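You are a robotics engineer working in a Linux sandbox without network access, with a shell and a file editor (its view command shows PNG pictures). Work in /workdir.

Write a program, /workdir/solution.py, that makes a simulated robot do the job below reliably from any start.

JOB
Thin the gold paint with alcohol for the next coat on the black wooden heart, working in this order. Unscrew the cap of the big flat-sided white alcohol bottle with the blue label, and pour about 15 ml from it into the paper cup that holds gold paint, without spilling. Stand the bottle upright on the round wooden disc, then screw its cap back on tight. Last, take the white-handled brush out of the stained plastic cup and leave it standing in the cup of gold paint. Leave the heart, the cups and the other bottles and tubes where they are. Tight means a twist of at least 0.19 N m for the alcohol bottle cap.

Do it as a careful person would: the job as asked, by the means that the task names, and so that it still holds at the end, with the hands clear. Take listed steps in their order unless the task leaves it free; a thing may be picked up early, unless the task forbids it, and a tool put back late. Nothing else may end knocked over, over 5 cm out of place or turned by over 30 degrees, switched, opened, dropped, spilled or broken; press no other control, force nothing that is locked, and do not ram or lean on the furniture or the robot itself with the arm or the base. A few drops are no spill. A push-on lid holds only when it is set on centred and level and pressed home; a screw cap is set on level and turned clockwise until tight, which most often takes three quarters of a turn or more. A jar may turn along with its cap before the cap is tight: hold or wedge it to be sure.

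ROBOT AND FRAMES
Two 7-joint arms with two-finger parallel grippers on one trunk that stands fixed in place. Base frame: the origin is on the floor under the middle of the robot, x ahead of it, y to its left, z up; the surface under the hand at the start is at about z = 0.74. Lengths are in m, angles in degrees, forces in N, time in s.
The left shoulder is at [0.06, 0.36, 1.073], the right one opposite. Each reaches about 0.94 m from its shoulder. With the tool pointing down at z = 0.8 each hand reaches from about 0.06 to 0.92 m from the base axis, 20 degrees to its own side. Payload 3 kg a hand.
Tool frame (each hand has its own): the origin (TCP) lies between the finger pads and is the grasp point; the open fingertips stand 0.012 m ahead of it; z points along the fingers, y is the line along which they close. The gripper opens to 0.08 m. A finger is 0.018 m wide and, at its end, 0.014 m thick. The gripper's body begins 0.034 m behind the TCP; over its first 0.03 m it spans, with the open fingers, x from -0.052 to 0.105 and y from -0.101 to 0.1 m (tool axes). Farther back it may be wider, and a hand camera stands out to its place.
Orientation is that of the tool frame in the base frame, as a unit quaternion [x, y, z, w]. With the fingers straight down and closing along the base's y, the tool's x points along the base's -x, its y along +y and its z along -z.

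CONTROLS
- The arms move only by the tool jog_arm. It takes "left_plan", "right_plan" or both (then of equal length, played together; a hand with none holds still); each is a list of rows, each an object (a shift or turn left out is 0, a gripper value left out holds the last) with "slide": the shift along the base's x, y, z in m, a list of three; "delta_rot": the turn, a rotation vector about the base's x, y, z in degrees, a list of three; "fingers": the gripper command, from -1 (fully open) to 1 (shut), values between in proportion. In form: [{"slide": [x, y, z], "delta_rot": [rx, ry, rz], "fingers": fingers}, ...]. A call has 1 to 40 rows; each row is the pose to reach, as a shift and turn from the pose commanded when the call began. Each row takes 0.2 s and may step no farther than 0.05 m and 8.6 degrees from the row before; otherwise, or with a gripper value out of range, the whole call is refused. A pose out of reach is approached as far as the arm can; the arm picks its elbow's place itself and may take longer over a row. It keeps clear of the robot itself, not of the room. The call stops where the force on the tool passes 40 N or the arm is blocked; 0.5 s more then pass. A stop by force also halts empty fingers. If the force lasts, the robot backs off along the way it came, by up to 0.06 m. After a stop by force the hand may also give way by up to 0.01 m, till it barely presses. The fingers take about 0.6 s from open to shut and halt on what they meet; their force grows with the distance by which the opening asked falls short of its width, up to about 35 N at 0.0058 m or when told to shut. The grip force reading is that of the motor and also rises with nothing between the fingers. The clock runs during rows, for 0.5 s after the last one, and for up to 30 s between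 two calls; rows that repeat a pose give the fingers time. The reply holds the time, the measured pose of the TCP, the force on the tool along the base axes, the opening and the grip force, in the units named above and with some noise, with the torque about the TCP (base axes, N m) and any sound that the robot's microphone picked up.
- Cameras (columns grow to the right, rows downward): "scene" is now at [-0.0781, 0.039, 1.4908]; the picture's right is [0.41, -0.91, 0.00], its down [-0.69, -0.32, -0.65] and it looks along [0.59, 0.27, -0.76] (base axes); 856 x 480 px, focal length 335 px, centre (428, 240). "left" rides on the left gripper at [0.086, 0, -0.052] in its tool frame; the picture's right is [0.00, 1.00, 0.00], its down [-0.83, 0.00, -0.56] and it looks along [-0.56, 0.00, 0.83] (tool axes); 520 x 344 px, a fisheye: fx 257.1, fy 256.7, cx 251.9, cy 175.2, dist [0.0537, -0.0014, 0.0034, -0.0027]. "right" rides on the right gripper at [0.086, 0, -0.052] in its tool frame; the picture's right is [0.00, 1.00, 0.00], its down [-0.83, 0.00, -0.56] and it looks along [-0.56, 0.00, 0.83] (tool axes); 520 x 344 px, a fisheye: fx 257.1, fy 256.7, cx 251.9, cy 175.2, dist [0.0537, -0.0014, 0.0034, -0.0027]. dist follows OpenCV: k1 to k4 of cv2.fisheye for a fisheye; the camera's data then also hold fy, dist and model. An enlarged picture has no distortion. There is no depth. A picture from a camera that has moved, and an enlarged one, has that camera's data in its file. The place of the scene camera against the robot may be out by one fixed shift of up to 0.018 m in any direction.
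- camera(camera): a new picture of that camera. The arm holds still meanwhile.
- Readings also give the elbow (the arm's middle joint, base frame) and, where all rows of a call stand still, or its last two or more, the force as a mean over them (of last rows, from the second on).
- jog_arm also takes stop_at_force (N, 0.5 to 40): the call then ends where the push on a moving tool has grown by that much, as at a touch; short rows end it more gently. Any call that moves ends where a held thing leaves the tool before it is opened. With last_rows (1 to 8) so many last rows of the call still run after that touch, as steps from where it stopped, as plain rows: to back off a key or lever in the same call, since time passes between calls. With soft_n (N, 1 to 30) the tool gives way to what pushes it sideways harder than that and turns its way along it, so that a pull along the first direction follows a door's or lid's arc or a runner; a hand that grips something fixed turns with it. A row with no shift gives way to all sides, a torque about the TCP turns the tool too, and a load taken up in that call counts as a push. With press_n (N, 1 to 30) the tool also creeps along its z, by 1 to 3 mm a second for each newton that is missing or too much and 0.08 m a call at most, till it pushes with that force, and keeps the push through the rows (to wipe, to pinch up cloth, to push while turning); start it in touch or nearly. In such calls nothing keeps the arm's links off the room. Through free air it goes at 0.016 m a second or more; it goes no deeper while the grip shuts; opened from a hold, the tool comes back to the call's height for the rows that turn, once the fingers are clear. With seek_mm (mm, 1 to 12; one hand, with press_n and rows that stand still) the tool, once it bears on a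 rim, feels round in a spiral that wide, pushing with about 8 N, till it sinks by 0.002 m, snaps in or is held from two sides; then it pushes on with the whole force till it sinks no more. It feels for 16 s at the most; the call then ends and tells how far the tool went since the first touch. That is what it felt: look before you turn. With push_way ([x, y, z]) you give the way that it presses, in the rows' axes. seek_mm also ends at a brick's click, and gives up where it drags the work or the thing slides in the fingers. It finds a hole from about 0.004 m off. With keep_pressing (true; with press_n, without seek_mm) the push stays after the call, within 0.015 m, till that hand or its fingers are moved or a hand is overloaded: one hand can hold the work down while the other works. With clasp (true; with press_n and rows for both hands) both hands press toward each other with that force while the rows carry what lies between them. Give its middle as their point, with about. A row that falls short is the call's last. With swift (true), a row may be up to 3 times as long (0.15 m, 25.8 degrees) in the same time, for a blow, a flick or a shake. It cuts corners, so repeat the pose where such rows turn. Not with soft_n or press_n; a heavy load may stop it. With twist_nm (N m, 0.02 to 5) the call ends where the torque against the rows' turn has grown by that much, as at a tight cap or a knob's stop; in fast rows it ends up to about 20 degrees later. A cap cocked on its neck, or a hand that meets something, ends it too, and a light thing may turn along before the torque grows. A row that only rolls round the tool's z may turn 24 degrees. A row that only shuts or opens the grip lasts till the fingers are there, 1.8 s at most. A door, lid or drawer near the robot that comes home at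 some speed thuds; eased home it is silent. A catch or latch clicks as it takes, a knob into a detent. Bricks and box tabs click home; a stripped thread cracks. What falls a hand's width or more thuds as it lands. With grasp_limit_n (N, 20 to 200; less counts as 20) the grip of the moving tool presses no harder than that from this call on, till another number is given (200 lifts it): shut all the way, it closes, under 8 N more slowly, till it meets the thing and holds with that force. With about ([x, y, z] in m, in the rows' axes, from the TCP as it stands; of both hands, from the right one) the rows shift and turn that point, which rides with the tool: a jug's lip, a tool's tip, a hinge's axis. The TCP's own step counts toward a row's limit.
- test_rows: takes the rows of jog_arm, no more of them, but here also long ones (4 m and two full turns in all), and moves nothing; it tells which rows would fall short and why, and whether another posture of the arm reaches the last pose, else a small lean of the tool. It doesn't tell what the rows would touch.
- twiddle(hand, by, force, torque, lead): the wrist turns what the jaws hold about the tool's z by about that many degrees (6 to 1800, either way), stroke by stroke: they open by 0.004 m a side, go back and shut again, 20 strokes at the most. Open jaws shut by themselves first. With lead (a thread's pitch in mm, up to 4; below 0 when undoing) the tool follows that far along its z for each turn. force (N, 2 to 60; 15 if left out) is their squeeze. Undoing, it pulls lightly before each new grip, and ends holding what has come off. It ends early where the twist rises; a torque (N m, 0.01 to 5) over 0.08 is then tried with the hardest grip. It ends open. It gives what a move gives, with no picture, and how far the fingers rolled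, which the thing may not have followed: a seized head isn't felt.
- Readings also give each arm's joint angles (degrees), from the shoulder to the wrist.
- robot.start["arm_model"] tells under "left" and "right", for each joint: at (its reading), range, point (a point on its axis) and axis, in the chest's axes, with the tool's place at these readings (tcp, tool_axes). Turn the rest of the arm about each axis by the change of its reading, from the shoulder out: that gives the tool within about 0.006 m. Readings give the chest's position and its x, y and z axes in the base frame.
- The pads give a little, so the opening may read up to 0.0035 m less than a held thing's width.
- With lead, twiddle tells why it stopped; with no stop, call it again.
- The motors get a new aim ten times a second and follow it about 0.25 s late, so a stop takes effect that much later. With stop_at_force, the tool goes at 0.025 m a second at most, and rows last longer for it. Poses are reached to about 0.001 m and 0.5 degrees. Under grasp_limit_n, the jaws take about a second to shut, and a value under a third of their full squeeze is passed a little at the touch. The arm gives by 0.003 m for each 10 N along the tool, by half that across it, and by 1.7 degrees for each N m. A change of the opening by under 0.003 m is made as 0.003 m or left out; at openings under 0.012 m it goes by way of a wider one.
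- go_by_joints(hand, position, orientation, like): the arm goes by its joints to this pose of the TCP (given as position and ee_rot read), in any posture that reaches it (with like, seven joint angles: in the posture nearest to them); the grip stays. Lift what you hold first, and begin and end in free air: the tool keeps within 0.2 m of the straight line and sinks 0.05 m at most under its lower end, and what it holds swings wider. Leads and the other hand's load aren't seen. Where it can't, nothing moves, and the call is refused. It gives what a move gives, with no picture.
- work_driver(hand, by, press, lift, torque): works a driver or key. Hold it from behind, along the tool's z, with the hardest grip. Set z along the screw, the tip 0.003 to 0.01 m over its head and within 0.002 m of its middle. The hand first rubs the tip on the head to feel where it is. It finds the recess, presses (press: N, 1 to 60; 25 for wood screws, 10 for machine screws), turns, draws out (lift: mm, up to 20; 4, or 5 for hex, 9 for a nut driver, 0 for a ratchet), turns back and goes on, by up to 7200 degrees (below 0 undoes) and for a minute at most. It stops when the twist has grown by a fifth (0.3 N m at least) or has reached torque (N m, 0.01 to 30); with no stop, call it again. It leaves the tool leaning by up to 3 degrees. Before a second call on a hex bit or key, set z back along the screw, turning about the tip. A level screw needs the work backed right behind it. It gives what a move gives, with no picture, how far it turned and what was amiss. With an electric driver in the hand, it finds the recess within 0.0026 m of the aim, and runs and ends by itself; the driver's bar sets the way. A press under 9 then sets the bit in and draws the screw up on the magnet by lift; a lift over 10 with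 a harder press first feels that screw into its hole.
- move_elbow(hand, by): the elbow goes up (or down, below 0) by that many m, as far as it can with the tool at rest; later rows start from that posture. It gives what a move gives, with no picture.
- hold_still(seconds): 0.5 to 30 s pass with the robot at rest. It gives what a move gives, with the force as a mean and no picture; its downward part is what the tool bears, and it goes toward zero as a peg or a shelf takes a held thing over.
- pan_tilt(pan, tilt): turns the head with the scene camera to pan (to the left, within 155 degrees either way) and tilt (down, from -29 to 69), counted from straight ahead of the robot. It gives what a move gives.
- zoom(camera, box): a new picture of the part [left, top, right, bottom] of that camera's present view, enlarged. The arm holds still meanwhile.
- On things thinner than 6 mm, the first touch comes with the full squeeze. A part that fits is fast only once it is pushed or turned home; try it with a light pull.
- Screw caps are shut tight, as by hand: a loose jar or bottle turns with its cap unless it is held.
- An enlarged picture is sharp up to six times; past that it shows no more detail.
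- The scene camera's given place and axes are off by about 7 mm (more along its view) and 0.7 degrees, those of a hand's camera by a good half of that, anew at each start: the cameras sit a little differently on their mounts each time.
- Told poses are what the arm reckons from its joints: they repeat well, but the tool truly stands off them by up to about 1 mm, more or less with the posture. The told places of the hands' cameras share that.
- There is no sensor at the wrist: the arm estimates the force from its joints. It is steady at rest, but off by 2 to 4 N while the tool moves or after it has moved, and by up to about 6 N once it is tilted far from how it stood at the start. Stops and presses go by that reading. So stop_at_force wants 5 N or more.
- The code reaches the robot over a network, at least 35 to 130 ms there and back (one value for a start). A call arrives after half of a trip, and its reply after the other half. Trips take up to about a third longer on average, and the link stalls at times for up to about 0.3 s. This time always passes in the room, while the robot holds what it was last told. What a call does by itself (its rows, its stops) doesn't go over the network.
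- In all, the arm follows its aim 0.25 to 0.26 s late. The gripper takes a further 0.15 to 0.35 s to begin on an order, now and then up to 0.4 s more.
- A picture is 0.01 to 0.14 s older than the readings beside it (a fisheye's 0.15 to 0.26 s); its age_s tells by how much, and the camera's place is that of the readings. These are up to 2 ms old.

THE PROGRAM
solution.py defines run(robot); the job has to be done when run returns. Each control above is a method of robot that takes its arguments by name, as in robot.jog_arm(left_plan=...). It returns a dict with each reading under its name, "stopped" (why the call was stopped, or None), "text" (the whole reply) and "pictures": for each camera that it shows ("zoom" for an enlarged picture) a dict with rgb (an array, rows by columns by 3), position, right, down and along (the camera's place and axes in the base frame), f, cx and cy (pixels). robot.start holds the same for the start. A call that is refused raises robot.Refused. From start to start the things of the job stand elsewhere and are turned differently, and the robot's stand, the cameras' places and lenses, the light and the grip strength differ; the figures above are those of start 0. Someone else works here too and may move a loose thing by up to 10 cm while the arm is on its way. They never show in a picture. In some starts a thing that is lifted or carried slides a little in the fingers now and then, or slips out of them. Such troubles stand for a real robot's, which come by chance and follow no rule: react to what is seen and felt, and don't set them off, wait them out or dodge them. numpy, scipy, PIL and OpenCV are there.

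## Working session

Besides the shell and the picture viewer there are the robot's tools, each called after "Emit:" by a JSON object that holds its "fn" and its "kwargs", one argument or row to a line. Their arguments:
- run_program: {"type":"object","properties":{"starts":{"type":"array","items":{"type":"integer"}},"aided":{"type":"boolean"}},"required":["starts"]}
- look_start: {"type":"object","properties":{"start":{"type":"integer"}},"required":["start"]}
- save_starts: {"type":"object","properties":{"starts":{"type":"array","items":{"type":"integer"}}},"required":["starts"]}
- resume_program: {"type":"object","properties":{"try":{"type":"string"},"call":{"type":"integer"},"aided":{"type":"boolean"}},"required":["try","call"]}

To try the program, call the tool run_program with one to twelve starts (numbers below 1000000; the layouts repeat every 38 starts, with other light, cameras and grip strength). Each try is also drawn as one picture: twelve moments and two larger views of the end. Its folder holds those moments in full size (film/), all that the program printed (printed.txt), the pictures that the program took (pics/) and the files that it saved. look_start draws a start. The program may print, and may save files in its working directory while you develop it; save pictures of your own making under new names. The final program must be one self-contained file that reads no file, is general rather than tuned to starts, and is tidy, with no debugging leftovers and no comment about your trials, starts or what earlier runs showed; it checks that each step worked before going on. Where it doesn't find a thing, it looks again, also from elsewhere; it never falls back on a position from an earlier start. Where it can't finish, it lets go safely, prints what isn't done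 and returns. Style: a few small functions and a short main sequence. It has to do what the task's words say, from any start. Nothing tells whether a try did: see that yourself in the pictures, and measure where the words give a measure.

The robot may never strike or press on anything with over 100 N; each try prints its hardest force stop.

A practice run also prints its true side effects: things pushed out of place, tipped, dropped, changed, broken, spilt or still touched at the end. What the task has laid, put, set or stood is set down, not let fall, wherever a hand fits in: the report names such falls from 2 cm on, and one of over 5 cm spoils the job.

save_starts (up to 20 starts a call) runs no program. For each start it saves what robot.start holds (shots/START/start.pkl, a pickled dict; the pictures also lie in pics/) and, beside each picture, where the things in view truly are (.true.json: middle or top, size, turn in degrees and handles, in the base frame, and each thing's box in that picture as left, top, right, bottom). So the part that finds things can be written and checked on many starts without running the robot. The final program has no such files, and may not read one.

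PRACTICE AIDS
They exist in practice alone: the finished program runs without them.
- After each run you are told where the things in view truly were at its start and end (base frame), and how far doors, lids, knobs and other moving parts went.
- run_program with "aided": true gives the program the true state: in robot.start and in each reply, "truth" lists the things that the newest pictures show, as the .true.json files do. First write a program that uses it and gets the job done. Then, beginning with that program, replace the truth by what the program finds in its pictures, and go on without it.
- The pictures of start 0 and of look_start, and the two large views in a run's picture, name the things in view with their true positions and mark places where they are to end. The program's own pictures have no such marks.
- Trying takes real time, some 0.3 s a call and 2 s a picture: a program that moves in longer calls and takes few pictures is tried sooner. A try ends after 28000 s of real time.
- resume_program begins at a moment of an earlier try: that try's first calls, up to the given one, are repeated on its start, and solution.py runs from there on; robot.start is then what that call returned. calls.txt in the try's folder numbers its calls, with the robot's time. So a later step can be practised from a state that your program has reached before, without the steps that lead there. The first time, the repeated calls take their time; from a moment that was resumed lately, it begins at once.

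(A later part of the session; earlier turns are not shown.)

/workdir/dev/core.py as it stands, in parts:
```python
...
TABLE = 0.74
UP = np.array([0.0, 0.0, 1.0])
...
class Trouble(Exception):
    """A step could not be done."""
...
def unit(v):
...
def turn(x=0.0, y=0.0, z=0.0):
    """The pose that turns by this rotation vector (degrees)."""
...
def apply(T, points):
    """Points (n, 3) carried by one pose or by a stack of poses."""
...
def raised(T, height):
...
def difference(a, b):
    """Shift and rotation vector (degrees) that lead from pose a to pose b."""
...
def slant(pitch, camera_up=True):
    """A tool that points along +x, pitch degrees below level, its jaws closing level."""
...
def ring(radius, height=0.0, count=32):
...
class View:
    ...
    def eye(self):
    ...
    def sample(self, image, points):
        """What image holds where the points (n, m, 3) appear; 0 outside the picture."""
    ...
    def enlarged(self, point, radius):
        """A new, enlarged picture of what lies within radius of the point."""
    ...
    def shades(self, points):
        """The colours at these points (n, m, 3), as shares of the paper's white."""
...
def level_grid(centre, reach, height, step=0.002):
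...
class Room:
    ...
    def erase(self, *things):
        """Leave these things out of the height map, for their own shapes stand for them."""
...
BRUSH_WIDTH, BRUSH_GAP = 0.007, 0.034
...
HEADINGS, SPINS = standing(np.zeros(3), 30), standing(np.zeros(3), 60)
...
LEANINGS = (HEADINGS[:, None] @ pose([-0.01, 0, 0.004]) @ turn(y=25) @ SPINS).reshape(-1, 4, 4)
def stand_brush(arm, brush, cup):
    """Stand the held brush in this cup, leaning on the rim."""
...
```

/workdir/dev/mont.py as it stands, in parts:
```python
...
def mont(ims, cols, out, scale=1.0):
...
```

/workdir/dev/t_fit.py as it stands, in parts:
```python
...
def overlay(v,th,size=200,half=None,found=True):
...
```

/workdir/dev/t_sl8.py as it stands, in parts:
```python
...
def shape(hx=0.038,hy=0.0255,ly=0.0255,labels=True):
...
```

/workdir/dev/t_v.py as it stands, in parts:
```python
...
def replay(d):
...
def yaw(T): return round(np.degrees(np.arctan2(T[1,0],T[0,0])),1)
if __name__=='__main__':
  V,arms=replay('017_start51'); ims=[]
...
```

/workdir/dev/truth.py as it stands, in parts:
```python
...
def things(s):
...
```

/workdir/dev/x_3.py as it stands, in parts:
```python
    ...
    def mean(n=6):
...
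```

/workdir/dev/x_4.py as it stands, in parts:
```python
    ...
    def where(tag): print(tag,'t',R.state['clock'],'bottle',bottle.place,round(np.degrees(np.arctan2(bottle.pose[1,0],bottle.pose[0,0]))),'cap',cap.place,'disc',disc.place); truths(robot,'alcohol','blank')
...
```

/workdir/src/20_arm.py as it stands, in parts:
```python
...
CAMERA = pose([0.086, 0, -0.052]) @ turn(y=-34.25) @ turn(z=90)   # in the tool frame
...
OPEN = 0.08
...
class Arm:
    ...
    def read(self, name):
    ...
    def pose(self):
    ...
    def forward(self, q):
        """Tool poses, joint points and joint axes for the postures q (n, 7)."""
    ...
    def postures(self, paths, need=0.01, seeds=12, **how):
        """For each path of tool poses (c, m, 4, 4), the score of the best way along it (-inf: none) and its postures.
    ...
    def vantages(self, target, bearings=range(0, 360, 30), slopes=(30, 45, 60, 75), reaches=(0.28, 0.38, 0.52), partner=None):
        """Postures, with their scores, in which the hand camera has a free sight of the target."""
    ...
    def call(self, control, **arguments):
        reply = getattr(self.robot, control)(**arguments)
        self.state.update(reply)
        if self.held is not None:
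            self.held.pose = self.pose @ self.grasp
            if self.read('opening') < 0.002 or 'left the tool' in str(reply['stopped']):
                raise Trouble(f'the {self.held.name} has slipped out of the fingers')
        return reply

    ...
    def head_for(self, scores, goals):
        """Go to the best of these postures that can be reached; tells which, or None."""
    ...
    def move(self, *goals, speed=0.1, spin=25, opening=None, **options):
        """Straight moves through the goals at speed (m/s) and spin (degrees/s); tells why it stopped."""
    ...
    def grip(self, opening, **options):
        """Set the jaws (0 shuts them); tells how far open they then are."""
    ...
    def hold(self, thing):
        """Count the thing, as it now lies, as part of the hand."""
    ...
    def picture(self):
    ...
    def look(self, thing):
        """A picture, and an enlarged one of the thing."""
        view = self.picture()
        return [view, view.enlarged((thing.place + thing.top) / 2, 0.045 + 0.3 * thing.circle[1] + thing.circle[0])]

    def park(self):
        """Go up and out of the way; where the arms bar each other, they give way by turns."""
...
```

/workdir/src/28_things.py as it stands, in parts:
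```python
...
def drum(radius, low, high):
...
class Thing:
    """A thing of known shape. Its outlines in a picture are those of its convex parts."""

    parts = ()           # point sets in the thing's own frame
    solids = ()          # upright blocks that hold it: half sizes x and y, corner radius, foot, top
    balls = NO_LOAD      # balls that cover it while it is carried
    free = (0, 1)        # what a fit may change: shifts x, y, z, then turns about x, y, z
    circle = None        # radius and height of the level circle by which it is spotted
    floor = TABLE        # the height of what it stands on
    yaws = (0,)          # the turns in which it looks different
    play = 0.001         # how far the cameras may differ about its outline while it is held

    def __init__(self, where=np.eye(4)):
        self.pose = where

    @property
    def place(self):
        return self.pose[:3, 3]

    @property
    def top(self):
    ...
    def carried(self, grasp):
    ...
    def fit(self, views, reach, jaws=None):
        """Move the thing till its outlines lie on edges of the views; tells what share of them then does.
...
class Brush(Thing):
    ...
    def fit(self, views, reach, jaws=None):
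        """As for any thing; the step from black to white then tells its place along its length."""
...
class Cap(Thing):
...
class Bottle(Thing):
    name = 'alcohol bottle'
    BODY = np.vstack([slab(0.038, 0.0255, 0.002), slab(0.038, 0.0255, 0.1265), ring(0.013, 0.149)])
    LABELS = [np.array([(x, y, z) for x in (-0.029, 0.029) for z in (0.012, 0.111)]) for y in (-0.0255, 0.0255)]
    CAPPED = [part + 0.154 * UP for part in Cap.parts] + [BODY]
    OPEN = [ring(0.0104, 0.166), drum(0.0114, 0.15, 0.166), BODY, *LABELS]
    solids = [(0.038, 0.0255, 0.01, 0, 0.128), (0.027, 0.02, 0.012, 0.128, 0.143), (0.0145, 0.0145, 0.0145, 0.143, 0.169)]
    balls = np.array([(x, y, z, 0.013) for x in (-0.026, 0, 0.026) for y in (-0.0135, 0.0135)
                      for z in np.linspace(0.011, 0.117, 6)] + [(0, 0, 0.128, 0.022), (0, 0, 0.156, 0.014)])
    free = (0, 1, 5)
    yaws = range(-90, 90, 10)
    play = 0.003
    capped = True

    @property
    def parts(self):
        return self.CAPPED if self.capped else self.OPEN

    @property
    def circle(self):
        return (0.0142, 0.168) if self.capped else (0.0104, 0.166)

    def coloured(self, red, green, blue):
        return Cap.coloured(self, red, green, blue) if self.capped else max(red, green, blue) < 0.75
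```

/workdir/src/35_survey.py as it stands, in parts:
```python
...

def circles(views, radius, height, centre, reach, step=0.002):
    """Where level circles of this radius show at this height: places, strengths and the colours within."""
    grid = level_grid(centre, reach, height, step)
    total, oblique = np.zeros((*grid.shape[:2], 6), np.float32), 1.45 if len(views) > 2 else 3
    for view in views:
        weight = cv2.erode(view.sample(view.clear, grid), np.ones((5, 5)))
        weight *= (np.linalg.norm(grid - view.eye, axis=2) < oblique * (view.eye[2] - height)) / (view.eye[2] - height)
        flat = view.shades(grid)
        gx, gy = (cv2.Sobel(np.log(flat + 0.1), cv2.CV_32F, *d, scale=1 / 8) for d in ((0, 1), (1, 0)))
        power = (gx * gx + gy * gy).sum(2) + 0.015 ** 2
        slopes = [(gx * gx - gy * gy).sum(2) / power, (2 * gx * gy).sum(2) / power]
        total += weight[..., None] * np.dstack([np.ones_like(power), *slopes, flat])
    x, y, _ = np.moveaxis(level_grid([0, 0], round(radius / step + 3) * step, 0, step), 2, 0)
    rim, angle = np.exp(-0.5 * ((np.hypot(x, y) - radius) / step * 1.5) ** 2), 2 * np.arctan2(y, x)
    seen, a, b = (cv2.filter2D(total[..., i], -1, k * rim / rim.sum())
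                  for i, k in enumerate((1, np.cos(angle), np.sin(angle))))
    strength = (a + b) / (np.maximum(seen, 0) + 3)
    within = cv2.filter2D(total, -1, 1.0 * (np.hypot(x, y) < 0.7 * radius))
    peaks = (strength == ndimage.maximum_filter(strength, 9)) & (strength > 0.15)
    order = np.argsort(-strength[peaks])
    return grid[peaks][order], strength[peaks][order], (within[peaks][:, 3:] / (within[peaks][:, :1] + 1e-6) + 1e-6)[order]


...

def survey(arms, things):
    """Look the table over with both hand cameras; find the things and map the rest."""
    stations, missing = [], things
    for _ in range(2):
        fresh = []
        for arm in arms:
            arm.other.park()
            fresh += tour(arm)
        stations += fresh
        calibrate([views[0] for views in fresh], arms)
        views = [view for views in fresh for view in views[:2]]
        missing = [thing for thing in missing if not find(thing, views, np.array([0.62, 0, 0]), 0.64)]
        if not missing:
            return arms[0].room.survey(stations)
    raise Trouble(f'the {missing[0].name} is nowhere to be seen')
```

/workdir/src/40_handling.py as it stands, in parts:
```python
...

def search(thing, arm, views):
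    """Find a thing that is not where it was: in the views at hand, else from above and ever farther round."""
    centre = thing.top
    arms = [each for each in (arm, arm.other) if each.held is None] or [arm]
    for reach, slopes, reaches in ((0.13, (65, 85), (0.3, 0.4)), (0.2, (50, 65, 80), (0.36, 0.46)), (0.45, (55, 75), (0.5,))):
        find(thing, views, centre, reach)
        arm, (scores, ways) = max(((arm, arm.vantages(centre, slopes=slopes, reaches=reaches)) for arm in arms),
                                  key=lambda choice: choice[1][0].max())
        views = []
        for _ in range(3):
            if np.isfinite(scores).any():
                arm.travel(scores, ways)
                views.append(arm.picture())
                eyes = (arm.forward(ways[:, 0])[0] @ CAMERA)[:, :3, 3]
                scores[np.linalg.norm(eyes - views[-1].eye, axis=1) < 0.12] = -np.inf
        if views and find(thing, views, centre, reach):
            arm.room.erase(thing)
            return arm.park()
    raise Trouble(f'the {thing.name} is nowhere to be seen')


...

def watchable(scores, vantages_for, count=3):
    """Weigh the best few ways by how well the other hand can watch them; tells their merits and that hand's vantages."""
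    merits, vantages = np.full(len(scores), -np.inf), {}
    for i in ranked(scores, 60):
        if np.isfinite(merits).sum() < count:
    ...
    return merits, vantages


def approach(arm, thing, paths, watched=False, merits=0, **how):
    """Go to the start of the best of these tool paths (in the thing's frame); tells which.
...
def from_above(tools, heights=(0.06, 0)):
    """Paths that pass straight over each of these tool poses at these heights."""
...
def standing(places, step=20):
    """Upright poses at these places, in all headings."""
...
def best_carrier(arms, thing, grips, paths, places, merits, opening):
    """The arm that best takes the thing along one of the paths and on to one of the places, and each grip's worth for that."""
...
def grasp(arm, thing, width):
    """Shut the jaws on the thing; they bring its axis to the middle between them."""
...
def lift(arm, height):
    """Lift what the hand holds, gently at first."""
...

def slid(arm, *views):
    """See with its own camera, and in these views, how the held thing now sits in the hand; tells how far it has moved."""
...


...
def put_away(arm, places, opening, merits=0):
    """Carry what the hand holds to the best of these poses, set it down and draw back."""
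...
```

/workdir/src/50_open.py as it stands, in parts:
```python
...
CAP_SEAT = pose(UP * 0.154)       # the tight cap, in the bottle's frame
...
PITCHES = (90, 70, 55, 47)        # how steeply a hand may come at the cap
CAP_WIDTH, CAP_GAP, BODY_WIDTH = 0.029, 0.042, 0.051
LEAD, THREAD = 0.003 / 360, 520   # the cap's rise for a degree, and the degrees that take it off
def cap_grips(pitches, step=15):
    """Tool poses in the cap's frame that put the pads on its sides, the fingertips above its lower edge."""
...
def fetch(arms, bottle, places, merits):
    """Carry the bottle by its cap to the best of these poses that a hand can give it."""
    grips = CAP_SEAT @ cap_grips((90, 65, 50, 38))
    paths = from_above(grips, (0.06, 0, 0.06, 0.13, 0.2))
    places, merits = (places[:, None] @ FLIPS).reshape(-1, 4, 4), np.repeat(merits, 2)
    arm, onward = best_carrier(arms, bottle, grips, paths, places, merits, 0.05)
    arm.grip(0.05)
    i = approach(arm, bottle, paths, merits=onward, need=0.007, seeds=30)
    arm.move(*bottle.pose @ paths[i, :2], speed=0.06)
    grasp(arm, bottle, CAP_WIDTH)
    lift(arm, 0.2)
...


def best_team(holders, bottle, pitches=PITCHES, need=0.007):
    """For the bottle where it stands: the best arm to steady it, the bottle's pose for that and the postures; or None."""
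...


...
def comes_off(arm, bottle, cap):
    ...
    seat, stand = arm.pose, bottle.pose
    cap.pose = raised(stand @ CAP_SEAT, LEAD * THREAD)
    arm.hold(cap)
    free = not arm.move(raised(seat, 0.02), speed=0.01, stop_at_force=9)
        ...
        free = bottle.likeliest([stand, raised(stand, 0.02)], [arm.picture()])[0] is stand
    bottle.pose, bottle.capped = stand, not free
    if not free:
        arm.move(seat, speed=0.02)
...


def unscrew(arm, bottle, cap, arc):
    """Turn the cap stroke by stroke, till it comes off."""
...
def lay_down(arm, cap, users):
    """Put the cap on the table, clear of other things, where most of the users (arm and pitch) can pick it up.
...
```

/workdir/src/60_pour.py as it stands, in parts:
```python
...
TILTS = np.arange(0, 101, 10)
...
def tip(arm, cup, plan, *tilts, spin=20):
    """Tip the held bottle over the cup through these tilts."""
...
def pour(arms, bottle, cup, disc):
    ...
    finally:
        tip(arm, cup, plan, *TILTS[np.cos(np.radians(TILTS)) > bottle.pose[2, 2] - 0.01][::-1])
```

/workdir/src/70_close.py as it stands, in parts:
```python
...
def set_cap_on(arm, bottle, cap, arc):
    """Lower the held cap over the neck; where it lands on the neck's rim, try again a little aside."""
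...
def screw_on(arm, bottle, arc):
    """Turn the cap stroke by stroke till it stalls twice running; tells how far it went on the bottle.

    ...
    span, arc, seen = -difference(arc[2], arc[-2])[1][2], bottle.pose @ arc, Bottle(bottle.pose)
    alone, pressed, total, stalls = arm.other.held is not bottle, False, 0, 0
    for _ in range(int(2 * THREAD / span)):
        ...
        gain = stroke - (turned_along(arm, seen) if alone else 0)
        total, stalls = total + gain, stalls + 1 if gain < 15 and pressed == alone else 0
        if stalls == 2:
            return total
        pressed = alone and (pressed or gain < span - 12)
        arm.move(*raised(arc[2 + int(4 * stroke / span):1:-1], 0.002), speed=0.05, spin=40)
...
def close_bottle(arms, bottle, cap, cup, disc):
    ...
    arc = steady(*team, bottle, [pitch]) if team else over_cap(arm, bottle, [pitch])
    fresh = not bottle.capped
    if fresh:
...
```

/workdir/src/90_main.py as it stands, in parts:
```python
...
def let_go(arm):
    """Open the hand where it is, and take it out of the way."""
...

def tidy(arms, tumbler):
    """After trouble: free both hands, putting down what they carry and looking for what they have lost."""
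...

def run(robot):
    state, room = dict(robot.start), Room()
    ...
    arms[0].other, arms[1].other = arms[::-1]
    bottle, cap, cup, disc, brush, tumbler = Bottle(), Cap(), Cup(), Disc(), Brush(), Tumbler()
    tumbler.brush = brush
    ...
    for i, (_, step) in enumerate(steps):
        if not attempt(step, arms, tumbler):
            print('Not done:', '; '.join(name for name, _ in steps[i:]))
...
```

View /tmp/m.png

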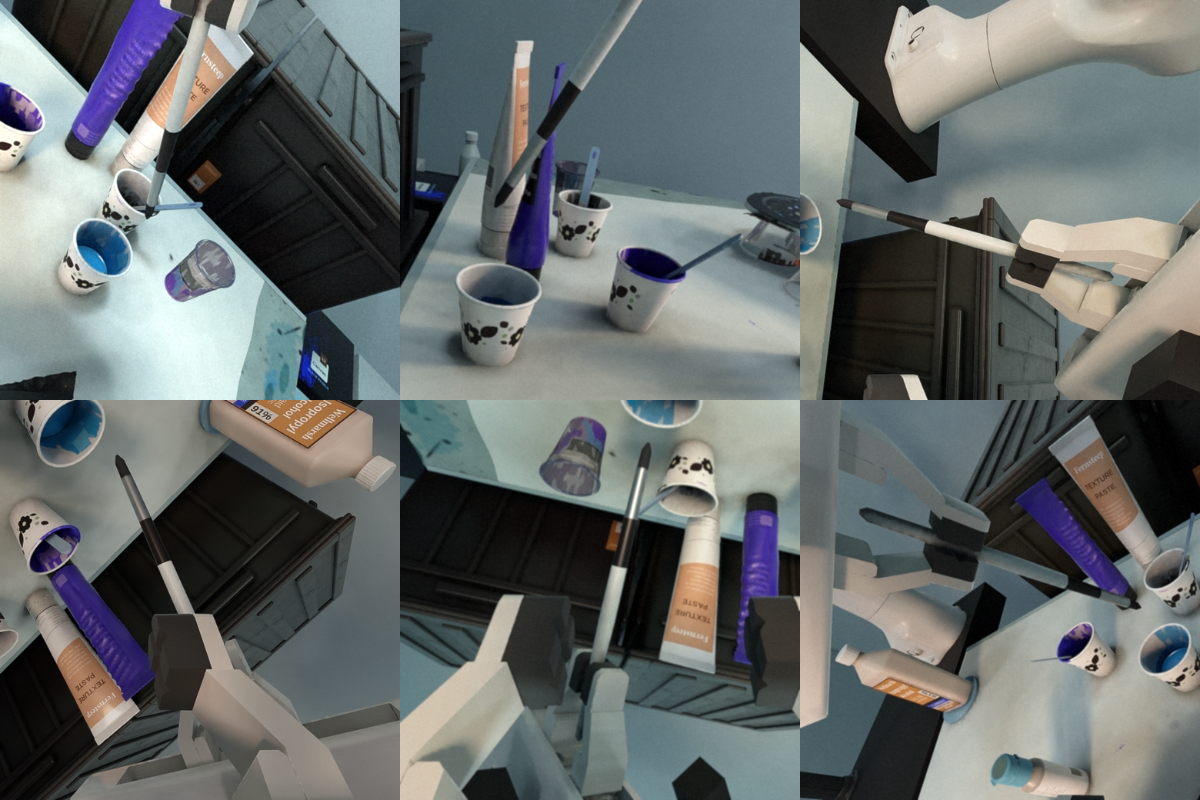

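```bash
cd /workdir; python3 dev/lg.py 035_start54 610 636 | cut -c1-230; python3 dev/lg.py 036_start58 219 228 | cut -c1-250
```

```text
610 hold_still 1066.6
611 camera right 
612 zoom right 
613 jog_ar r 1069.4 [0.3047, -0.0267, 0.7528] F [-0.2, 2.1, 1.3] T [-0.36, -0.16, 0.09] o 0.05 9r s=[ 0.007 -0.01  -0.06 ] d=[-0.114  0.015  0.174]  
614 jog_ar r 1071.0 [0.3048, -0.0268, 0.7529] F [-0.2, 2.0, 1.3] T [-0.36, -0.16, 0.08] o 0.0143 1r f=1.0  
615 hold_still 1072.6
616 jog_ar r 1073.8 [0.3047, -0.0268, 0.7529] F [-0.2, 2.0, 1.3] T [-0.35, -0.16, 0.09] o 0.0395 1r f=0.017  
617 jog_ar r 1075.6 [0.3049, -0.0266, 0.8237] F [-0.3, 1.3, -0.6] T [-0.25, -0.07, 0.0] o 0.0395 6r s=[ 0.   -0.    0.07] d=[0. 0. 0.]  
618 go_by_ r 1076.9 [0.3789, -0.0129, 0.8676] F [-0.3, 1.2, -1.3] T [-0.1, 0.04, -0.05] o 0.0395   
619 go_by_ r 1078.0 [0.4413, -0.023, 0.9115] F [-0.1, 2.1, -1.4] T [-0.35, -0.22, 0.07] o 0.0395   
620 go_by_ r 1079.2 [0.5435, -0.0977, 1.014] F [-1.1, 1.5, -1.0] T [-0.15, -0.39, 0.13] o 0.0395   
621 go_by_ r 1081.7 [0.3263, -0.5834, 1.222] F [0.4, 1.8, 0.1] T [-0.1, -0.02, -0.13] o 0.0395   
622 jog_ar l 1082.5 [0.3261, 0.5833, 1.2212] F [-0.6, 0.4, 0.7] T [0.07, -0.15, 0.11] o 0.0794 1r f=-1.0  
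623 jog_ar r 1092.6 [0.3265, -0.5833, 1.2211] F [0.4, 0.6, -0.3] T [-0.01, -0.01, -0.04] o 0.0504 1r f=-0.25  
624 go_by_ r 1095.5 [0.5157, -0.0357, 0.9691] F [-0.2, 2.8, 0.3] T [-0.14, -0.25, -0.09] o 0.0504   
625 go_by_ r 1096.7 [0.4424, -0.0144, 0.9021] F [1.2, 0.6, 0.4] T [-0.12, -0.09, 0.06] o 0.0504   
626 go_by_ r 1097.7 [0.3566, -0.0151, 0.8417] F [0.7, 1.9, 0.3] T [-0.08, -0.17, 0.08] o 0.0504   
627 go_by_ r 1098.6 [0.3049, -0.0262, 0.8139] F [0.6, 1.1, -0.4] T [-0.09, 0.05, 0.15] o 0.0504   
628 hold_still 1099.7
629 camera right 
630 zoom right 
631 go_by_ r 1102.3 [0.3377, -0.0217, 0.8295] F [1.5, 1.1, 0.4] T [-0.29, 0.07, 0.08] o 0.0504   
632 go_by_ r 1103.6 [0.3899, -0.0312, 0.8717] F [0.9, 1.0, -0.9] T [-0.23, -0.04, 0.04] o 0.0504   
633 go_by_ r 1104.9 [0.393, -0.0347, 0.928] F [0.3, 1.5, -0.1] T [-0.12, -0.2, 0.13] o 0.0504   
634 go_by_ r 1106.1 [0.3649, -0.0224, 0.9705] F [1.4, 0.4, -0.5] T [-0.25, 0.1, -0.07] o 0.0504   
635 hold_still 1107.2
219 zoom right 
220 jog_ar r 301.9 [0.8914, -0.0282, 0.9087] F [-2.5, 1.5, -0.4] T [-0.19, 0.01, 0.03] o 0.0501 6r s=[ 0.     0.001 -0.06 ] d=[-0.088 -0.148 -0.232]  
221 jog_ar r 303.7 [0.8913, -0.0282, 0.9087] F [-3.0, 1.1, -0.4] T [-0.24, -0.01, 0.05] o 0.0282 1r f=1.0  
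222 jog_ar r 305.6 [0.8911, -0.0282, 0.9247] F [-0.9, 0.8, 0.6] T [-0.01, 0.18, -0.05] o 0.0 4r s=[0.    0.    0.015] d=[0. 0. 0.]  stopped in row 4 (right hand): the held thing left the tool; the commanded pose is now the measured one
223 hold_still 307.2
224 jog_ar l 307.8 [0.3267, 0.5833, 1.221] F [-1.8, 0.0, 2.5] T [0.18, -0.27, -0.1] o 0.08 1r f=-1.0  stopped in row 1 (right hand): the held thing left the tool; the commanded pose is now the measured one
225 jog_ar r 309.0 [0.8911, -0.0281, 0.9247] F [-1.6, 0.6, -1.1] T [-0.07, 0.08, -0.03] o 0.025 1r f=0.375  
226 jog_ar r 310.9 [0.8597, -0.0236, 0.9796] F [-1.6, 1.1, -0.5] T [-0.14, 0.04, -0.05] o 0.025 6r s=[-0.031  0.005  0.054] d=[0. 0. 0.]  
227 go_by_ r 312.7 [0.7862, -0.4598, 1.1247] F [-0.8, -0.6, -0.5] T [0.07, 0.19, 0.08] o 0.025   
```

```bash
cd /workdir; cp -r src /tmp/src_036; cat > /tmp/e.py <<'EOF'
import sys; sys.path.insert(0,'/tmp'); from sub import *
# arm
cut('20_arm.py',"        if self.held is not None:\n            self.held.pose = self.pose","        return reply","""        thing = self.held
        if thing is not None:
            thing.pose = self.pose @ self.grasp
            if self.read('opening') < 0.002 or f'{self.side} hand): the held thing left' in str(reply['stopped']):
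                self.held, thing.lost, thing.pose = None, thing, pose([*thing.place[:2], TABLE])
                raise Trouble(f'the {thing.name} has slipped out of the fingers')
""")
sub('20_arm.py',"0.045 + 0.3 * thing.circle[1] + thing.circle[0])]","0.045 + 0.3 * thing.circle[1] + thing.circle[0] + max(thing.stretch))]")
# things
sub('28_things.py',"    floor = TABLE        # the height","    stretch = (0, 0)     # how far that circle is drawn out along x and y, to a rounded oblong\n    floor = TABLE        # the height")
sub('28_things.py',"while it is held\n","while it is held\n    lost = None          # once it has dropped: the shape in which it was last seen\n")
sub('28_things.py',"    capped = True\n","    capped = True\n    wound = 0            # the degrees by which the cap has been screwed back on\n")
# survey
cut('35_survey.py',"def circles(","def survey(",'''def marks(thing, views, centre, reach, step=0.002):
    """Where the thing's level circle or oblong shows: places, strengths and the colours within."""
    radius, height, stretch = thing.circle[0], thing.circle[1] + thing.floor, np.array(thing.stretch)
    size = np.ceil((radius + np.hypot(*stretch)) / step + 3) * step
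    grid = level_grid(centre, reach + size, height, step)
    total, oblique = np.zeros((*grid.shape[:2], 6), np.float32), 1.45 if len(views) > 2 else 3
    for view in views:
        weight = cv2.erode(view.sample(view.clear, grid), np.ones((5, 5)))
        weight *= (np.linalg.norm(grid - view.eye, axis=2) < oblique * (view.eye[2] - height)) / (view.eye[2] - height)
        flat = view.shades(grid)
        gx, gy = (cv2.Sobel(np.log(flat + 0.1), cv2.CV_32F, *d, scale=1 / 8) for d in ((0, 1), (1, 0)))
        power = (gx * gx + gy * gy).sum(2) + 0.015 ** 2
        slopes = [(gx * gx - gy * gy).sum(2) / power, (2 * gx * gy).sum(2) / power]
        total += weight[..., None] * np.dstack([np.ones_like(power), *slopes, flat])
    patch, strength = level_grid([0, 0], size, 0, step), 0
    for yaw in range(0, 180, 5 if stretch.any() else 180):
        local = apply(turn(z=-yaw), patch)[..., :2]
        x, y = np.moveaxis(local - local.clip(-stretch, stretch), 2, 0)
        rim, angle = np.exp(-0.5 * ((np.hypot(x, y) - radius) / step * 1.5) ** 2), 2 * (np.arctan2(y, x) + np.radians(yaw))
        seen, a, b = (cv2.filter2D(total[..., i], -1, k * rim / rim.sum()) for i, k in enumerate((1, np.cos(angle), np.sin(angle))))
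        strength = np.maximum(strength, (a + b) / (np.maximum(seen, 0) + 3))
    within = cv2.filter2D(total, -1, 1.0 * (np.linalg.norm(patch, axis=2) < 0.7 * (radius + stretch.min())))
    peaks = (strength == ndimage.maximum_filter(strength, 9)) & (strength > 0.15)
    order = np.argsort(-strength[peaks])
    return grid[peaks][order], strength[peaks][order], (within[peaks][:, 3:] / (within[peaks][:, :1] + 1e-6) + 1e-6)[order]


def find(thing, views, centre, reach):
    """Place the thing where these views show it, within reach of centre; tells how well it fits there (0: nowhere)."""
    close = reach < 0.02
    spots = [(place, strength) for place, strength, colour in zip(*marks(thing, views, centre, reach))
             if (close or thing.coloured(*colour)) and np.linalg.norm((place - centre)[:2]) < reach]
    results = []
    for place, strength in spots[:8]:
        if strength > 0.6 * spots[0][1]:
            shown = [view for view in views if view.sample(view.clear, place[None, None]) > 0.5]
            near = sorted(shown or views, key=lambda view: np.linalg.norm(view.eye - place))[:8]
            trial = copy.deepcopy(thing)
            share = trial.examine(near, place - UP * thing.circle[1])
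            results.append((share * strength, share, near, place))
    _, share, near, place = max(results, key=lambda result: result[0], default=(0, 0, None, None))
    return thing.examine(near, place - UP * thing.circle[1]) if share > (0.2 if close else 0.35) else 0


''')
# handling
cut('40_handling.py',"def search(","def watchable(",'''def search(arm, centre, *shapes):
    """Look for a thing from above, ever farther round centre; tells in which of these shapes it is found."""
    arms = [each for each in (arm, arm.other) if each.held is None] or [arm]
    for reach, slopes, reaches in ((0.13, (65, 85), (0.3, 0.4)), (0.2, (50, 65, 80), (0.36, 0.46)), (0.45, (55, 75), (0.5,))):
        arm, (scores, ways) = max(((arm, arm.vantages(centre, slopes=slopes, reaches=reaches)) for arm in arms),
                                  key=lambda choice: choice[1][0].max())
        views, eyes = [], (arm.forward(ways[:, 0])[0] @ CAMERA)[:, :3, 3]
        while len(views) < 6 and arm.head_for(scores, ways[:, 0]) is not None:
            view = arm.picture()
            views += [view, view.enlarged(centre, reach)]
            scores[np.linalg.norm(eyes - view.eye, axis=1) < 0.12] = -np.inf
        shares = [find(shape, views, centre, reach) for shape in shapes]
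        arm.park()
        if max(shares):
            arm.room.erase(shapes[np.argmax(shares)])
            return shapes[np.argmax(shares)]
    raise Trouble(f'the {shapes[0].name} is nowhere to be seen')


def unmoved(thing, arm):
    """Look whether the thing is still about where it was; either way, its pose is brought up to date."""
    before = thing.pose
    if find(thing, arm.look(thing), thing.place, 0.012) and np.linalg.norm(difference(before, thing.pose)[1]) < 12:
        return True
    search(arm, thing.top, thing)
    return False


''')
sub('40_handling.py',"def slid(arm",'''def pick_up(arms, thing, grips, width, height, places, merits):
    """Lift the thing by this height, with the hand and the grip that best take it on to one of the places; tells which arm has it."""
    paths, opening = from_above(grips, (0.06, *np.linspace(0, height, 4))), min(width + 0.021, OPEN)
    arm, onward = best_carrier(arms, thing, grips, paths, places, merits, opening)
    arm.grip(opening)
    i = approach(arm, thing, paths, merits=onward, need=0.007, seeds=30)
    arm.move(*thing.pose @ paths[i, :2], speed=0.06)
    grasp(arm, thing, width)
    lift(arm, height)
    return arm


def slid(arm''')
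cut('50_open.py',"    grips = CAP_SEAT @ cap_grips((90, 65, 50, 38))","def best_team",'''    places, merits = (places[:, None] @ FLIPS).reshape(-1, 4, 4), np.repeat(merits, 2)
    arm = pick_up(arms, bottle, CAP_SEAT @ cap_grips((90, 65, 50, 38)), CAP_WIDTH, 0.2, places, merits)
    put_away(arm, places, 0.05, merits)


''')
sub('50_open.py',"    bottle.pose, bottle.capped = stand, not free\n","    bottle.pose, bottle.capped, bottle.wound = stand, not free, 0\n")
sub('50_open.py',"    cap.pose = raised(stand @ CAP_SEAT, LEAD * THREAD)\n","    cap.pose = raised(stand @ CAP_SEAT, LEAD * THREAD)\n")
sub('60_pour.py',"        tip(arm, cup, plan, *TILTS[np.cos","        if arm.held:\n            tip(arm, cup, plan, *TILTS[np.cos")
# capping
sub('70_close.py',"till it stalls twice running; tells how far it went on the bottle.","till it stalls twice running.")
sub('70_close.py',"alone, pressed, total, stalls = arm.other.held is not bottle, False, 0, 0","alone, pressed, stalls = arm.other.held is not bottle, False, 0")
sub('70_close.py',"""        total, stalls = total + gain, stalls + 1 if gain < 15 and pressed == alone else 0
        if stalls == 2:
            return total
""","""        bottle.wound += gain
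        stalls = stalls + 1 if gain < 15 and pressed == alone else 0
        if stalls == 2:
            return
""")
cut('70_close.py',"    fresh = not bottle.capped","        unscrew(arm, bottle, cap, arc)","""    if bottle.capped:
        arm.grip(CAP_GAP)
        arm.move(*bottle.pose @ arc[:3], speed=0.05)
    else:
        set_cap_on(arm, bottle, cap, arc)
    screw_on(arm, bottle, arc)
    if bottle.wound < 200:
""")
open('/workdir/src/85_fallen.py','w').write('''

# ---------------------------------------------------------------- things that have dropped

LYING = turn(y=90) @ turn(z=90)   # lays a standing thing down along x, a flat side up


def lying_grips(x, z, pitches, back=0.0):
    """Tool poses, from either end and with the camera on either side, whose jaws close across a thing that lies along x."""
    return np.array([end @ pose([x, 0, z]) @ slant(pitch) @ pose(UP * -back) @ side
                     for end in FLIPS for pitch in pitches for side in FLIPS])


class Fallen(Thing):
    """A thing that has tipped over. Its own frame stands level on the table, under the mark by which it is spotted."""

    rest = None          # the pose of the thing in that frame
    black = ()           # points that look black, each with the way that it faces
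    raises = ()          # turns that bring it upright or nearer to that, the best first
    free = (0, 1, 5)
    yaws = range(0, 360, 5)

    def __init__(self, thing, parts):
        super().__init__()
        self.thing, self.name = thing, thing.name
        self.parts, self.balls = [apply(self.rest, part) for part in parts], thing.carried(self.rest)

    def distance(self, points):
        return type(self.thing)(self.pose @ self.rest).distance(points)

    def examine(self, views, place):
        """As for any thing; where its ends are much alike, their shades tell them apart."""
        def blackness(where):
            return sum(np.sign(0.25 - view.shades(apply(where, np.array([[point]]))).mean())
                       * max(unit(view.eye - place) @ where[:3, :3] @ facing - 0.15, 0)
                       for point, facing in self.black for view in views)
        super().examine(views, place)
        self.pose = max(self.pose @ FLIPS, key=blackness)
        return self.fit(views, 0.002)

    def turned_up(self, angle):
        """Its poses over a point of the table once it has been turned toward upright by this angle."""
        points = apply(turn(y=-angle), np.vstack(self.parts))
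        return pose(-np.append(points[:, :2].mean(0), points[:, 2].min())) @ turn(y=-angle)[None]


class LyingBottle(Fallen):
    rest = pose([-0.0615, 0, 0.0255]) @ LYING
    circle, stretch = (0.004, 0.051), (0.0455, 0.025)
    grips, width = lying_grips(-0.027, 0.037, (90, 75, 60, 50)), 0.076
    raises = (90,)

    def __init__(self, bottle):
        super().__init__(bottle, [Bottle.LABELS[1], bottle.parts[1], Bottle.BODY])

    def coloured(self, red, green, blue):
        return max(red, green, blue) > 0.3


class LyingCap(Fallen):
    rest = pose([-0.0075, 0, 0.0145]) @ LYING
    circle, stretch = (0.003, 0.0145), (0.0045, 0.0115)
    black = [([-0.0075, 0, 0.0145], [-1, 0, 0])]
    yaws = range(-90, 90, 10)
    grips, width = lying_grips(0, 0.0145, (90, 75, 62, 50), 0.007), CAP_WIDTH
    raises = (80, 65, 50)

    def __init__(self, cap):
        super().__init__(cap, [drum(0.0145, 0, 0.015)])

    def coloured(self, red, green, blue):
        return max(red, green, blue) > 0.3


class UpturnedCap(Fallen):
    rest = pose(UP * 0.015) @ turn(y=180)
    circle = (0.0132, 0.015)
    free, yaws = (0, 1), (0,)
    grips, width = (cap_grips((47, 60, 66), 30)[:, None] @ FLIPS).reshape(-1, 4, 4), CAP_WIDTH
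    raises = (82, 75)

    def __init__(self, cap):
        super().__init__(cap, [ring(0.0132), drum(0.0145, 0, 0.015)])

    def coloured(self, red, green, blue):
        return max(red, green, blue) < 0.3

    def turned_up(self, angle):
        return super().turned_up(angle) @ HEADINGS


class LyingBrush(Fallen):
    rest = pose([-0.0565, 0, 0.0038]) @ LYING
    circle, stretch = (0.0032, 0.0038), (0.0093, 0)
    black = [([-0.047, 0, 0.0038], UP)]
    grips, width = lying_grips(0.0765, 0.013, [90])[:2], BRUSH_WIDTH

    def __init__(self, brush):
        super().__init__(brush, [*brush.parts, drum(0.003, 0.014, 0.044)])

    def coloured(self, red, green, blue):
        return max(red, green, blue) < 0.4


def set_right(arms, fallen):
    """Turn a fallen thing toward upright; where no hand can, lay it where one can get at it better."""
    spots = standing(arms[0].room.spots(0.06, arms, [fallen], 6), 30)
    places = [(spots[:, None] @ fallen.turned_up(angle)).reshape(-1, 4, 4) for angle in fallen.raises]
    merits = [np.full(len(each), 1.5 - 0.3 * i) for i, each in enumerate(places)]
    handy = from_above(spots @ fallen.grips[len(fallen.grips) * 3 // 4])
    places.append(spots)
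    merits.append(np.max([arm.postures(handy, skip=[fallen], partner=arm.other.rest)[0] for arm in arms], 0) - 3)
    places, merits = np.vstack(places), np.concatenate(merits)
    arm = pick_up(arms, fallen, fallen.grips, fallen.width, 0.08, places, merits)
    put_away(arm, places, min(fallen.width + 0.021, OPEN), merits)


def regain(arms, thing, *shapes):
    """Find a thing that has dropped, upright or in one of these other shapes, and set it right; tells the shape it ends in."""
    room = arms[0].room
    for _ in range(6):
        thing.pose = pose([*thing.lost.place[:2], thing.floor])
        found = search(arms[0], thing.top, thing, *[shape(thing) for shape in shapes])
        room.things = [each for each in room.things if each is not thing.lost] + [found]
        thing.lost = found if isinstance(found, Fallen) else None
        if not thing.lost:
            return found
        set_right(arms, found)
    raise Trouble(f'the {thing.name} does not get upright')


def regain_bottle(arms, bottle, disc):
    bottle.floor = disc.top[2] if np.linalg.norm((bottle.lost.place - disc.place)[:2]) < 0.03 else TABLE
    regain(arms, bottle, LyingBottle)


def regain_cap(arms, cap, bottle):
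    """The cap may also have dropped back on the neck."""
    perched = Cap()
    perched.floor = bottle.place[2] + 0.158
    bottle.capped = regain(arms, cap, LyingCap, UpturnedCap, lambda _: perched) is perched
    arms[0].room.things = [each for each in arms[0].room.things if each is not perched]


def regain_brush(arms, brush, tumbler, cup):
    """The brush leans in one of the cups, or it is picked up from the table and stood in the paint."""
    cup.brush, lying = brush, LyingBrush(brush)
    found = search(arms[0], brush.place, lying, tumbler, cup)
    cup.brush = brush if found is cup else None
    if found is lying:
        brush.pose = lying.pose @ lying.rest
        arm = pick_up(arms, lying, lying.grips, lying.width, 0.1, cup.pose @ LEANINGS @ np.linalg.inv(lying.rest), np.inf)
        brush.pose, brush.lost = lying.pose @ lying.rest, None
        arm.hold(brush)
        stand_brush(arm, brush, cup)
    brush.lost = None
''')
cut('90_main.py',"def tidy(","def run(",'''def free_hands(arms, tumbler):
    """Put down what the hands carry, and take them out of the way."""
    for arm in sorted(arms, key=lambda arm: arm.held is not None and arm.held.place[2]):
        arm.call('hold_still', seconds=1)
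        thing = arm.held
        if thing is None or abs(thing.place[2] - thing.floor) < 0.003:
            let_go(arm)
        elif isinstance(thing, Brush):
            stand_brush(arm, thing, tumbler)
        elif isinstance(thing, Cap):
            lay_down(arm, thing, [(arm, pitch) for pitch in PITCHES])
        else:
            put_away(arm, standing(arm.room.spots(0.06, [arm], [thing], 40)), min(arm.read('opening') + 0.025, OPEN))


def tidy(arms, bottle, cap, cup, disc, brush, tumbler):
    """After trouble: free both hands, and get back what they have lost."""
    free_hands(arms, tumbler)
    if bottle.lost:
        regain_bottle(arms, bottle, disc)
    if cap.lost:
        regain_cap(arms, cap, bottle)
    if brush.lost:
        regain_brush(arms, brush, tumbler, cup)


def attempt(step, arms, things, tries=6):
    """Do a step, tidying up and beginning it again after trouble; tells whether it got done."""
    troubles = (Trouble, arms[0].robot.Refused)
    for tried in range(tries):
        try:
            if tried:
                tidy(arms, *things)
            step()
            return True
        except troubles as trouble:
            print(f'Trouble: {trouble}.')
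    with contextlib.suppress(*troubles):
        free_hands(arms, things[-1])
    return False


''')
sub('90_main.py',"    bottle, cap, cup, disc, brush, tumbler = Bottle(),","    things = bottle, cap, cup, disc, brush, tumbler = Bottle(),")
sub('90_main.py',"attempt(step, arms, tumbler):","attempt(step, arms, things):")
EOF
python3 /tmp/e.py; dev/build.sh; cat > dev/t_f3.py <<'EOF'
from t_v import *
import time
def dbg(shape,views,centre,reach):
    t=time.time(); P,S,C=marks(shape,views,centre,reach); 
    s=find(shape,views,centre,reach); print('  ',type(shape).__name__,round(float(s),2),shape.place.round(3),yaw(shape.pose),round(time.time()-t,1),'s',[(p[:2].round(3).tolist(),round(float(x),2),round(float(c.max()),2)) for p,x,c in zip(P,S,C) if shape.coloured(*c) and np.linalg.norm((p-centre)[:2])<reach][:4])
if __name__=='__main__':
  ims=[]
  V,arms=replay('035_start49'); V=[v for v in V if 290<=v.state['clock']<=330]
  for k,reach in enumerate((0.13,0.2,0.45)):
    U=V[3*k:3*k+3]; b=Bottle(); c=np.array([0.819,0.005,0.9]); l=LyingBottle(b)
    for s in (b,l): dbg(s,U,c,reach)
    ims+=[overlay(v,l,260) for v in U[:2]]
  V,arms=replay('035_start54'); V=[v for v in V if 890<=v.state['clock']<=1020 and v.lens is not None]; print([v.state['clock'] for v in V])
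  for U,reach in ((V[0:3],0.13),(V[3:6],0.2),(V[6:9],0.45),(V[-3:],0.13)):
    cap=Cap(); c=np.array([0.318,0.065,0.75]); l=LyingCap(cap); print(reach)
    for s in (cap,l,UpturnedCap(cap)): dbg(s,U,c,reach)
    ims+=[overlay(v,l,260,half=25) for v in U]
  mont(ims,6,'/tmp/m.png')
EOF
/tmp/py t_f3.py
```

```text
1972 solution.py
   Bottle 0.0 [0. 0. 0.] 0.0 1.3 s [([0.761, 0.105], 0.24, 0.65), ([0.843, 0.003], 0.2, 0.75), ([0.869, 0.029], 0.2, 0.75), ([0.863, -0.041], 0.18, 0.87)]
   LyingBottle 0.39 [ 0.923 -0.021  0.74 ] -44.3 1.3 s [([0.925, -0.021], 0.51, 0.93), ([0.891, -0.085], 0.28, 0.78), ([0.871, -0.065], 0.24, 0.71), ([0.881, 0.023], 0.22, 0.61)]
   Bottle 0.0 [0. 0. 0.] 0.0 0.9 s [([0.861, 0.089], 0.25, 0.63), ([0.903, -0.065], 0.24, 0.94), ([0.673, -0.003], 0.23, 0.68), ([0.735, 0.095], 0.23, 0.96)]
   LyingBottle 0.43 [ 0.923 -0.021  0.74 ] -45.0 1.8 s [([0.925, -0.023], 0.49, 0.97), ([0.953, -0.049], 0.32, 1.0), ([0.897, -0.021], 0.23, 0.96), ([0.769, -0.103], 0.22, 0.74)]
   Bottle 0.0 [0. 0. 0.] 0.0 1.4 s [([0.633, -0.063], 0.32, 0.77), ([0.543, 0.075], 0.26, 0.72), ([0.649, -0.029], 0.24, 0.82), ([0.739, 0.169], 0.24, 0.89)]
   LyingBottle 0.52 [ 0.924 -0.02   0.74 ] -45.1 3.1 s [([0.923, -0.023], 0.45, 1.0), ([0.727, -0.239], 0.26, 0.32), ([0.955, -0.055], 0.26, 1.03), ([0.891, -0.081], 0.25, 0.8)]
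[893.0, 896.0, 899.1, 922.4, 929.1, 932.1, 940.1, 945.1, 947.8, 951.1, 969.0, 1006.2, 1012.1, 1015.5, 1019.1]
0.13
   Cap 0.39 [ 0.342 -0.012  0.74 ] 0.0 0.2 s [([0.342, -0.011], 0.29, 0.83)]
   LyingCap 0.72 [ 0.342 -0.01   0.74 ] -67.0 0.6 s [([0.348, -0.019], 0.37, 0.66), ([0.336, -0.007], 0.29, 1.0), ([0.202, 0.009], 0.19, 0.97), ([0.202, 0.095], 0.18, 0.95)]
   UpturnedCap 0.0 [0. 0. 0.] 0.0 0.1 s []
0.2
   Cap 0.0 [0. 0. 0.] 0.0 0.4 s [([0.348, -0.003], 0.38, 0.67), ([0.34, -0.015], 0.32, 0.82), ([0.386, -0.121], 0.24, 0.56), ([0.34, 0.013], 0.23, 0.66)]
   LyingCap 0.8 [ 0.342 -0.009  0.74 ] 114.1 1.1 s [([0.342, -0.009], 0.37, 0.82), ([0.348, 0.003], 0.37, 0.57), ([0.506, 0.045], 0.31, 0.87), ([0.374, 0.253], 0.31, 0.69)]
   UpturnedCap 0.46 [0.16  0.094 0.74 ] 0.0 0.5 s [([0.158, 0.095], 0.2, 0.14), ([0.126, 0.073], 0.18, 0.15), ([0.16, 0.155], 0.18, 0.12), ([0.158, 0.011], 0.17, 0.18)]
0.45
   Cap 0.66 [ 0.578 -0.125  0.74 ] 0.0 0.8 s [([0.544, -0.079], 0.26, 0.59), ([0.706, 0.091], 0.26, 0.76), ([0.562, -0.101], 0.22, 0.76), ([0.612, 0.105], 0.21, 0.93)]
   LyingCap 0.38 [ 0.543 -0.087  0.74 ] 153.3 3.2 s [([0.4, -0.099], 0.38, 0.4), ([0.542, -0.085], 0.36, 0.52), ([0.35, -0.119], 0.32, 0.75), ([0.612, 0.183], 0.31, 0.72)]
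   UpturnedCap 0.53 [0.619 0.292 0.74 ] 0.0 0.9 s [([0.304, 0.271], 0.24, 0.17), ([0.618, 0.063], 0.23, 0.23), ([0.284, 0.271], 0.22, 0.16), ([0.644, 0.315], 0.22, 0.01)]
0.13
   Cap 0.0 [0. 0. 0.] 0.0 0.2 s [([0.306, -0.017], 0.23, 0.99), ([0.32, -0.007], 0.22, 0.76)]
   LyingCap 0.64 [ 0.307 -0.015  0.74 ] -87.1 0.9 s [([0.318, -0.007], 0.25, 0.73), ([0.306, -0.015], 0.25, 1.02), ([0.284, 0.163], 0.23, 0.88), ([0.362, 0.187], 0.2, 0.77)]
   UpturnedCap 0.0 [0. 0. 0.] 0.0 0.1 s []
```

View /tmp/m.png

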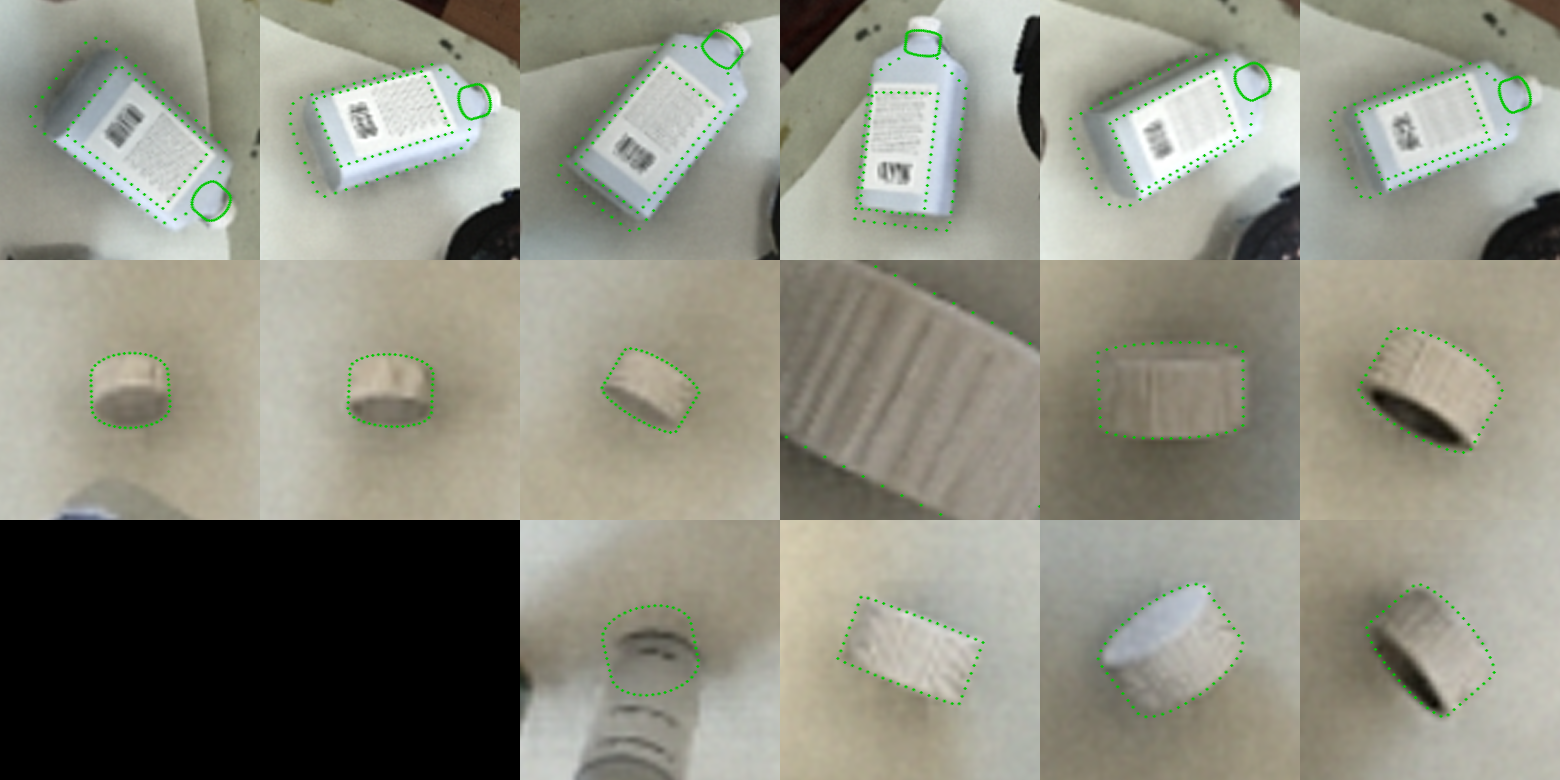

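```bash
cd /workdir; cat > dev/t_f4.py <<'EOF'
from t_f3 import *
V,arms=replay('035_start49'); V=[v for v in V if 290<=v.state['clock']<=420]; print(len(V))
T=pose([0.946,-0.045,0.7655])@turn(z=-45)@pose([-0.083,0,0])@LYING
ims=[]
for v in V[:12]:
    g=np.stack(np.broadcast_arrays(np.arange(-0.05,0.05,0.0005)[None],0.0255,np.arange(0.18,-0.01,-0.0005)[:,None]),-1)
    ims.append(v.sample(v.rgb,apply(T,g))[...,::-1])
cv2.imwrite('/tmp/m.png',np.vstack([np.hstack(ims[:6]),np.hstack(ims[6:12])]))
for circle,st in (((0.008,0.04),(0.055,0.029)),((0.008,0.047),(0.055,0.028)),((0.01,0.035),(0.054,0.028))):
  print(circle,st)
  for k,reach in enumerate((0.13,0.2,0.45)):
    U=V[3*k:3*k+3]; b=Bottle(); c=np.array([0.819,0.005,0.9]); l=LyingBottle(b); l.circle,l.stretch=circle,st
    P,S,C=marks(l,U,c,reach); print([(apply(np.linalg.inv(T),p[None])[0,[0,2]].round(3).tolist(),round(float(s),2)) for p,s in zip(P[:4],S)])
EOF
/tmp/py t_f4.py
```

```text
20
(0.008, 0.04) (0.055, 0.029)
[([-0.001, 0.068], 0.54), ([-0.002, 0.05], 0.48), ([-0.001, 0.108], 0.3), ([-0.138, 0.092], 0.26)]
[([-0.001, 0.068], 0.53), ([-0.001, 0.048], 0.48), ([0.107, 0.19], 0.45), ([0.118, 0.178], 0.4)]
[([-0.001, 0.071], 0.52), ([-0.001, 0.051], 0.45), ([-0.052, -0.455], 0.28), ([-0.001, -0.404], 0.27)]
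(0.008, 0.047) (0.055, 0.028)
[([-0.002, 0.067], 0.59), ([-0.002, 0.047], 0.51), ([-0.002, 0.104], 0.31), ([-0.138, 0.092], 0.27)]
[([-0.001, 0.065], 0.56), ([-0.001, 0.046], 0.48), ([0.105, 0.188], 0.37), ([-0.189, -0.004], 0.28)]
[([-0.001, 0.065], 0.54), ([0.001, 0.047], 0.45), ([-0.049, -0.452], 0.26), ([0.008, -0.393], 0.26)]
(0.01, 0.035) (0.054, 0.028)
[([-0.001, 0.071], 0.52), ([-0.001, 0.048], 0.47), ([-0.001, 0.111], 0.28), ([-0.139, 0.096], 0.26)]
[([-0.001, 0.068], 0.5), ([-0.001, 0.048], 0.46), ([0.107, 0.19], 0.42), ([0.118, 0.178], 0.38)]
[([-0.002, 0.072], 0.49), ([-0.001, 0.054], 0.43), ([-0.053, -0.457], 0.29), ([-0.06, -0.464], 0.29)]
```

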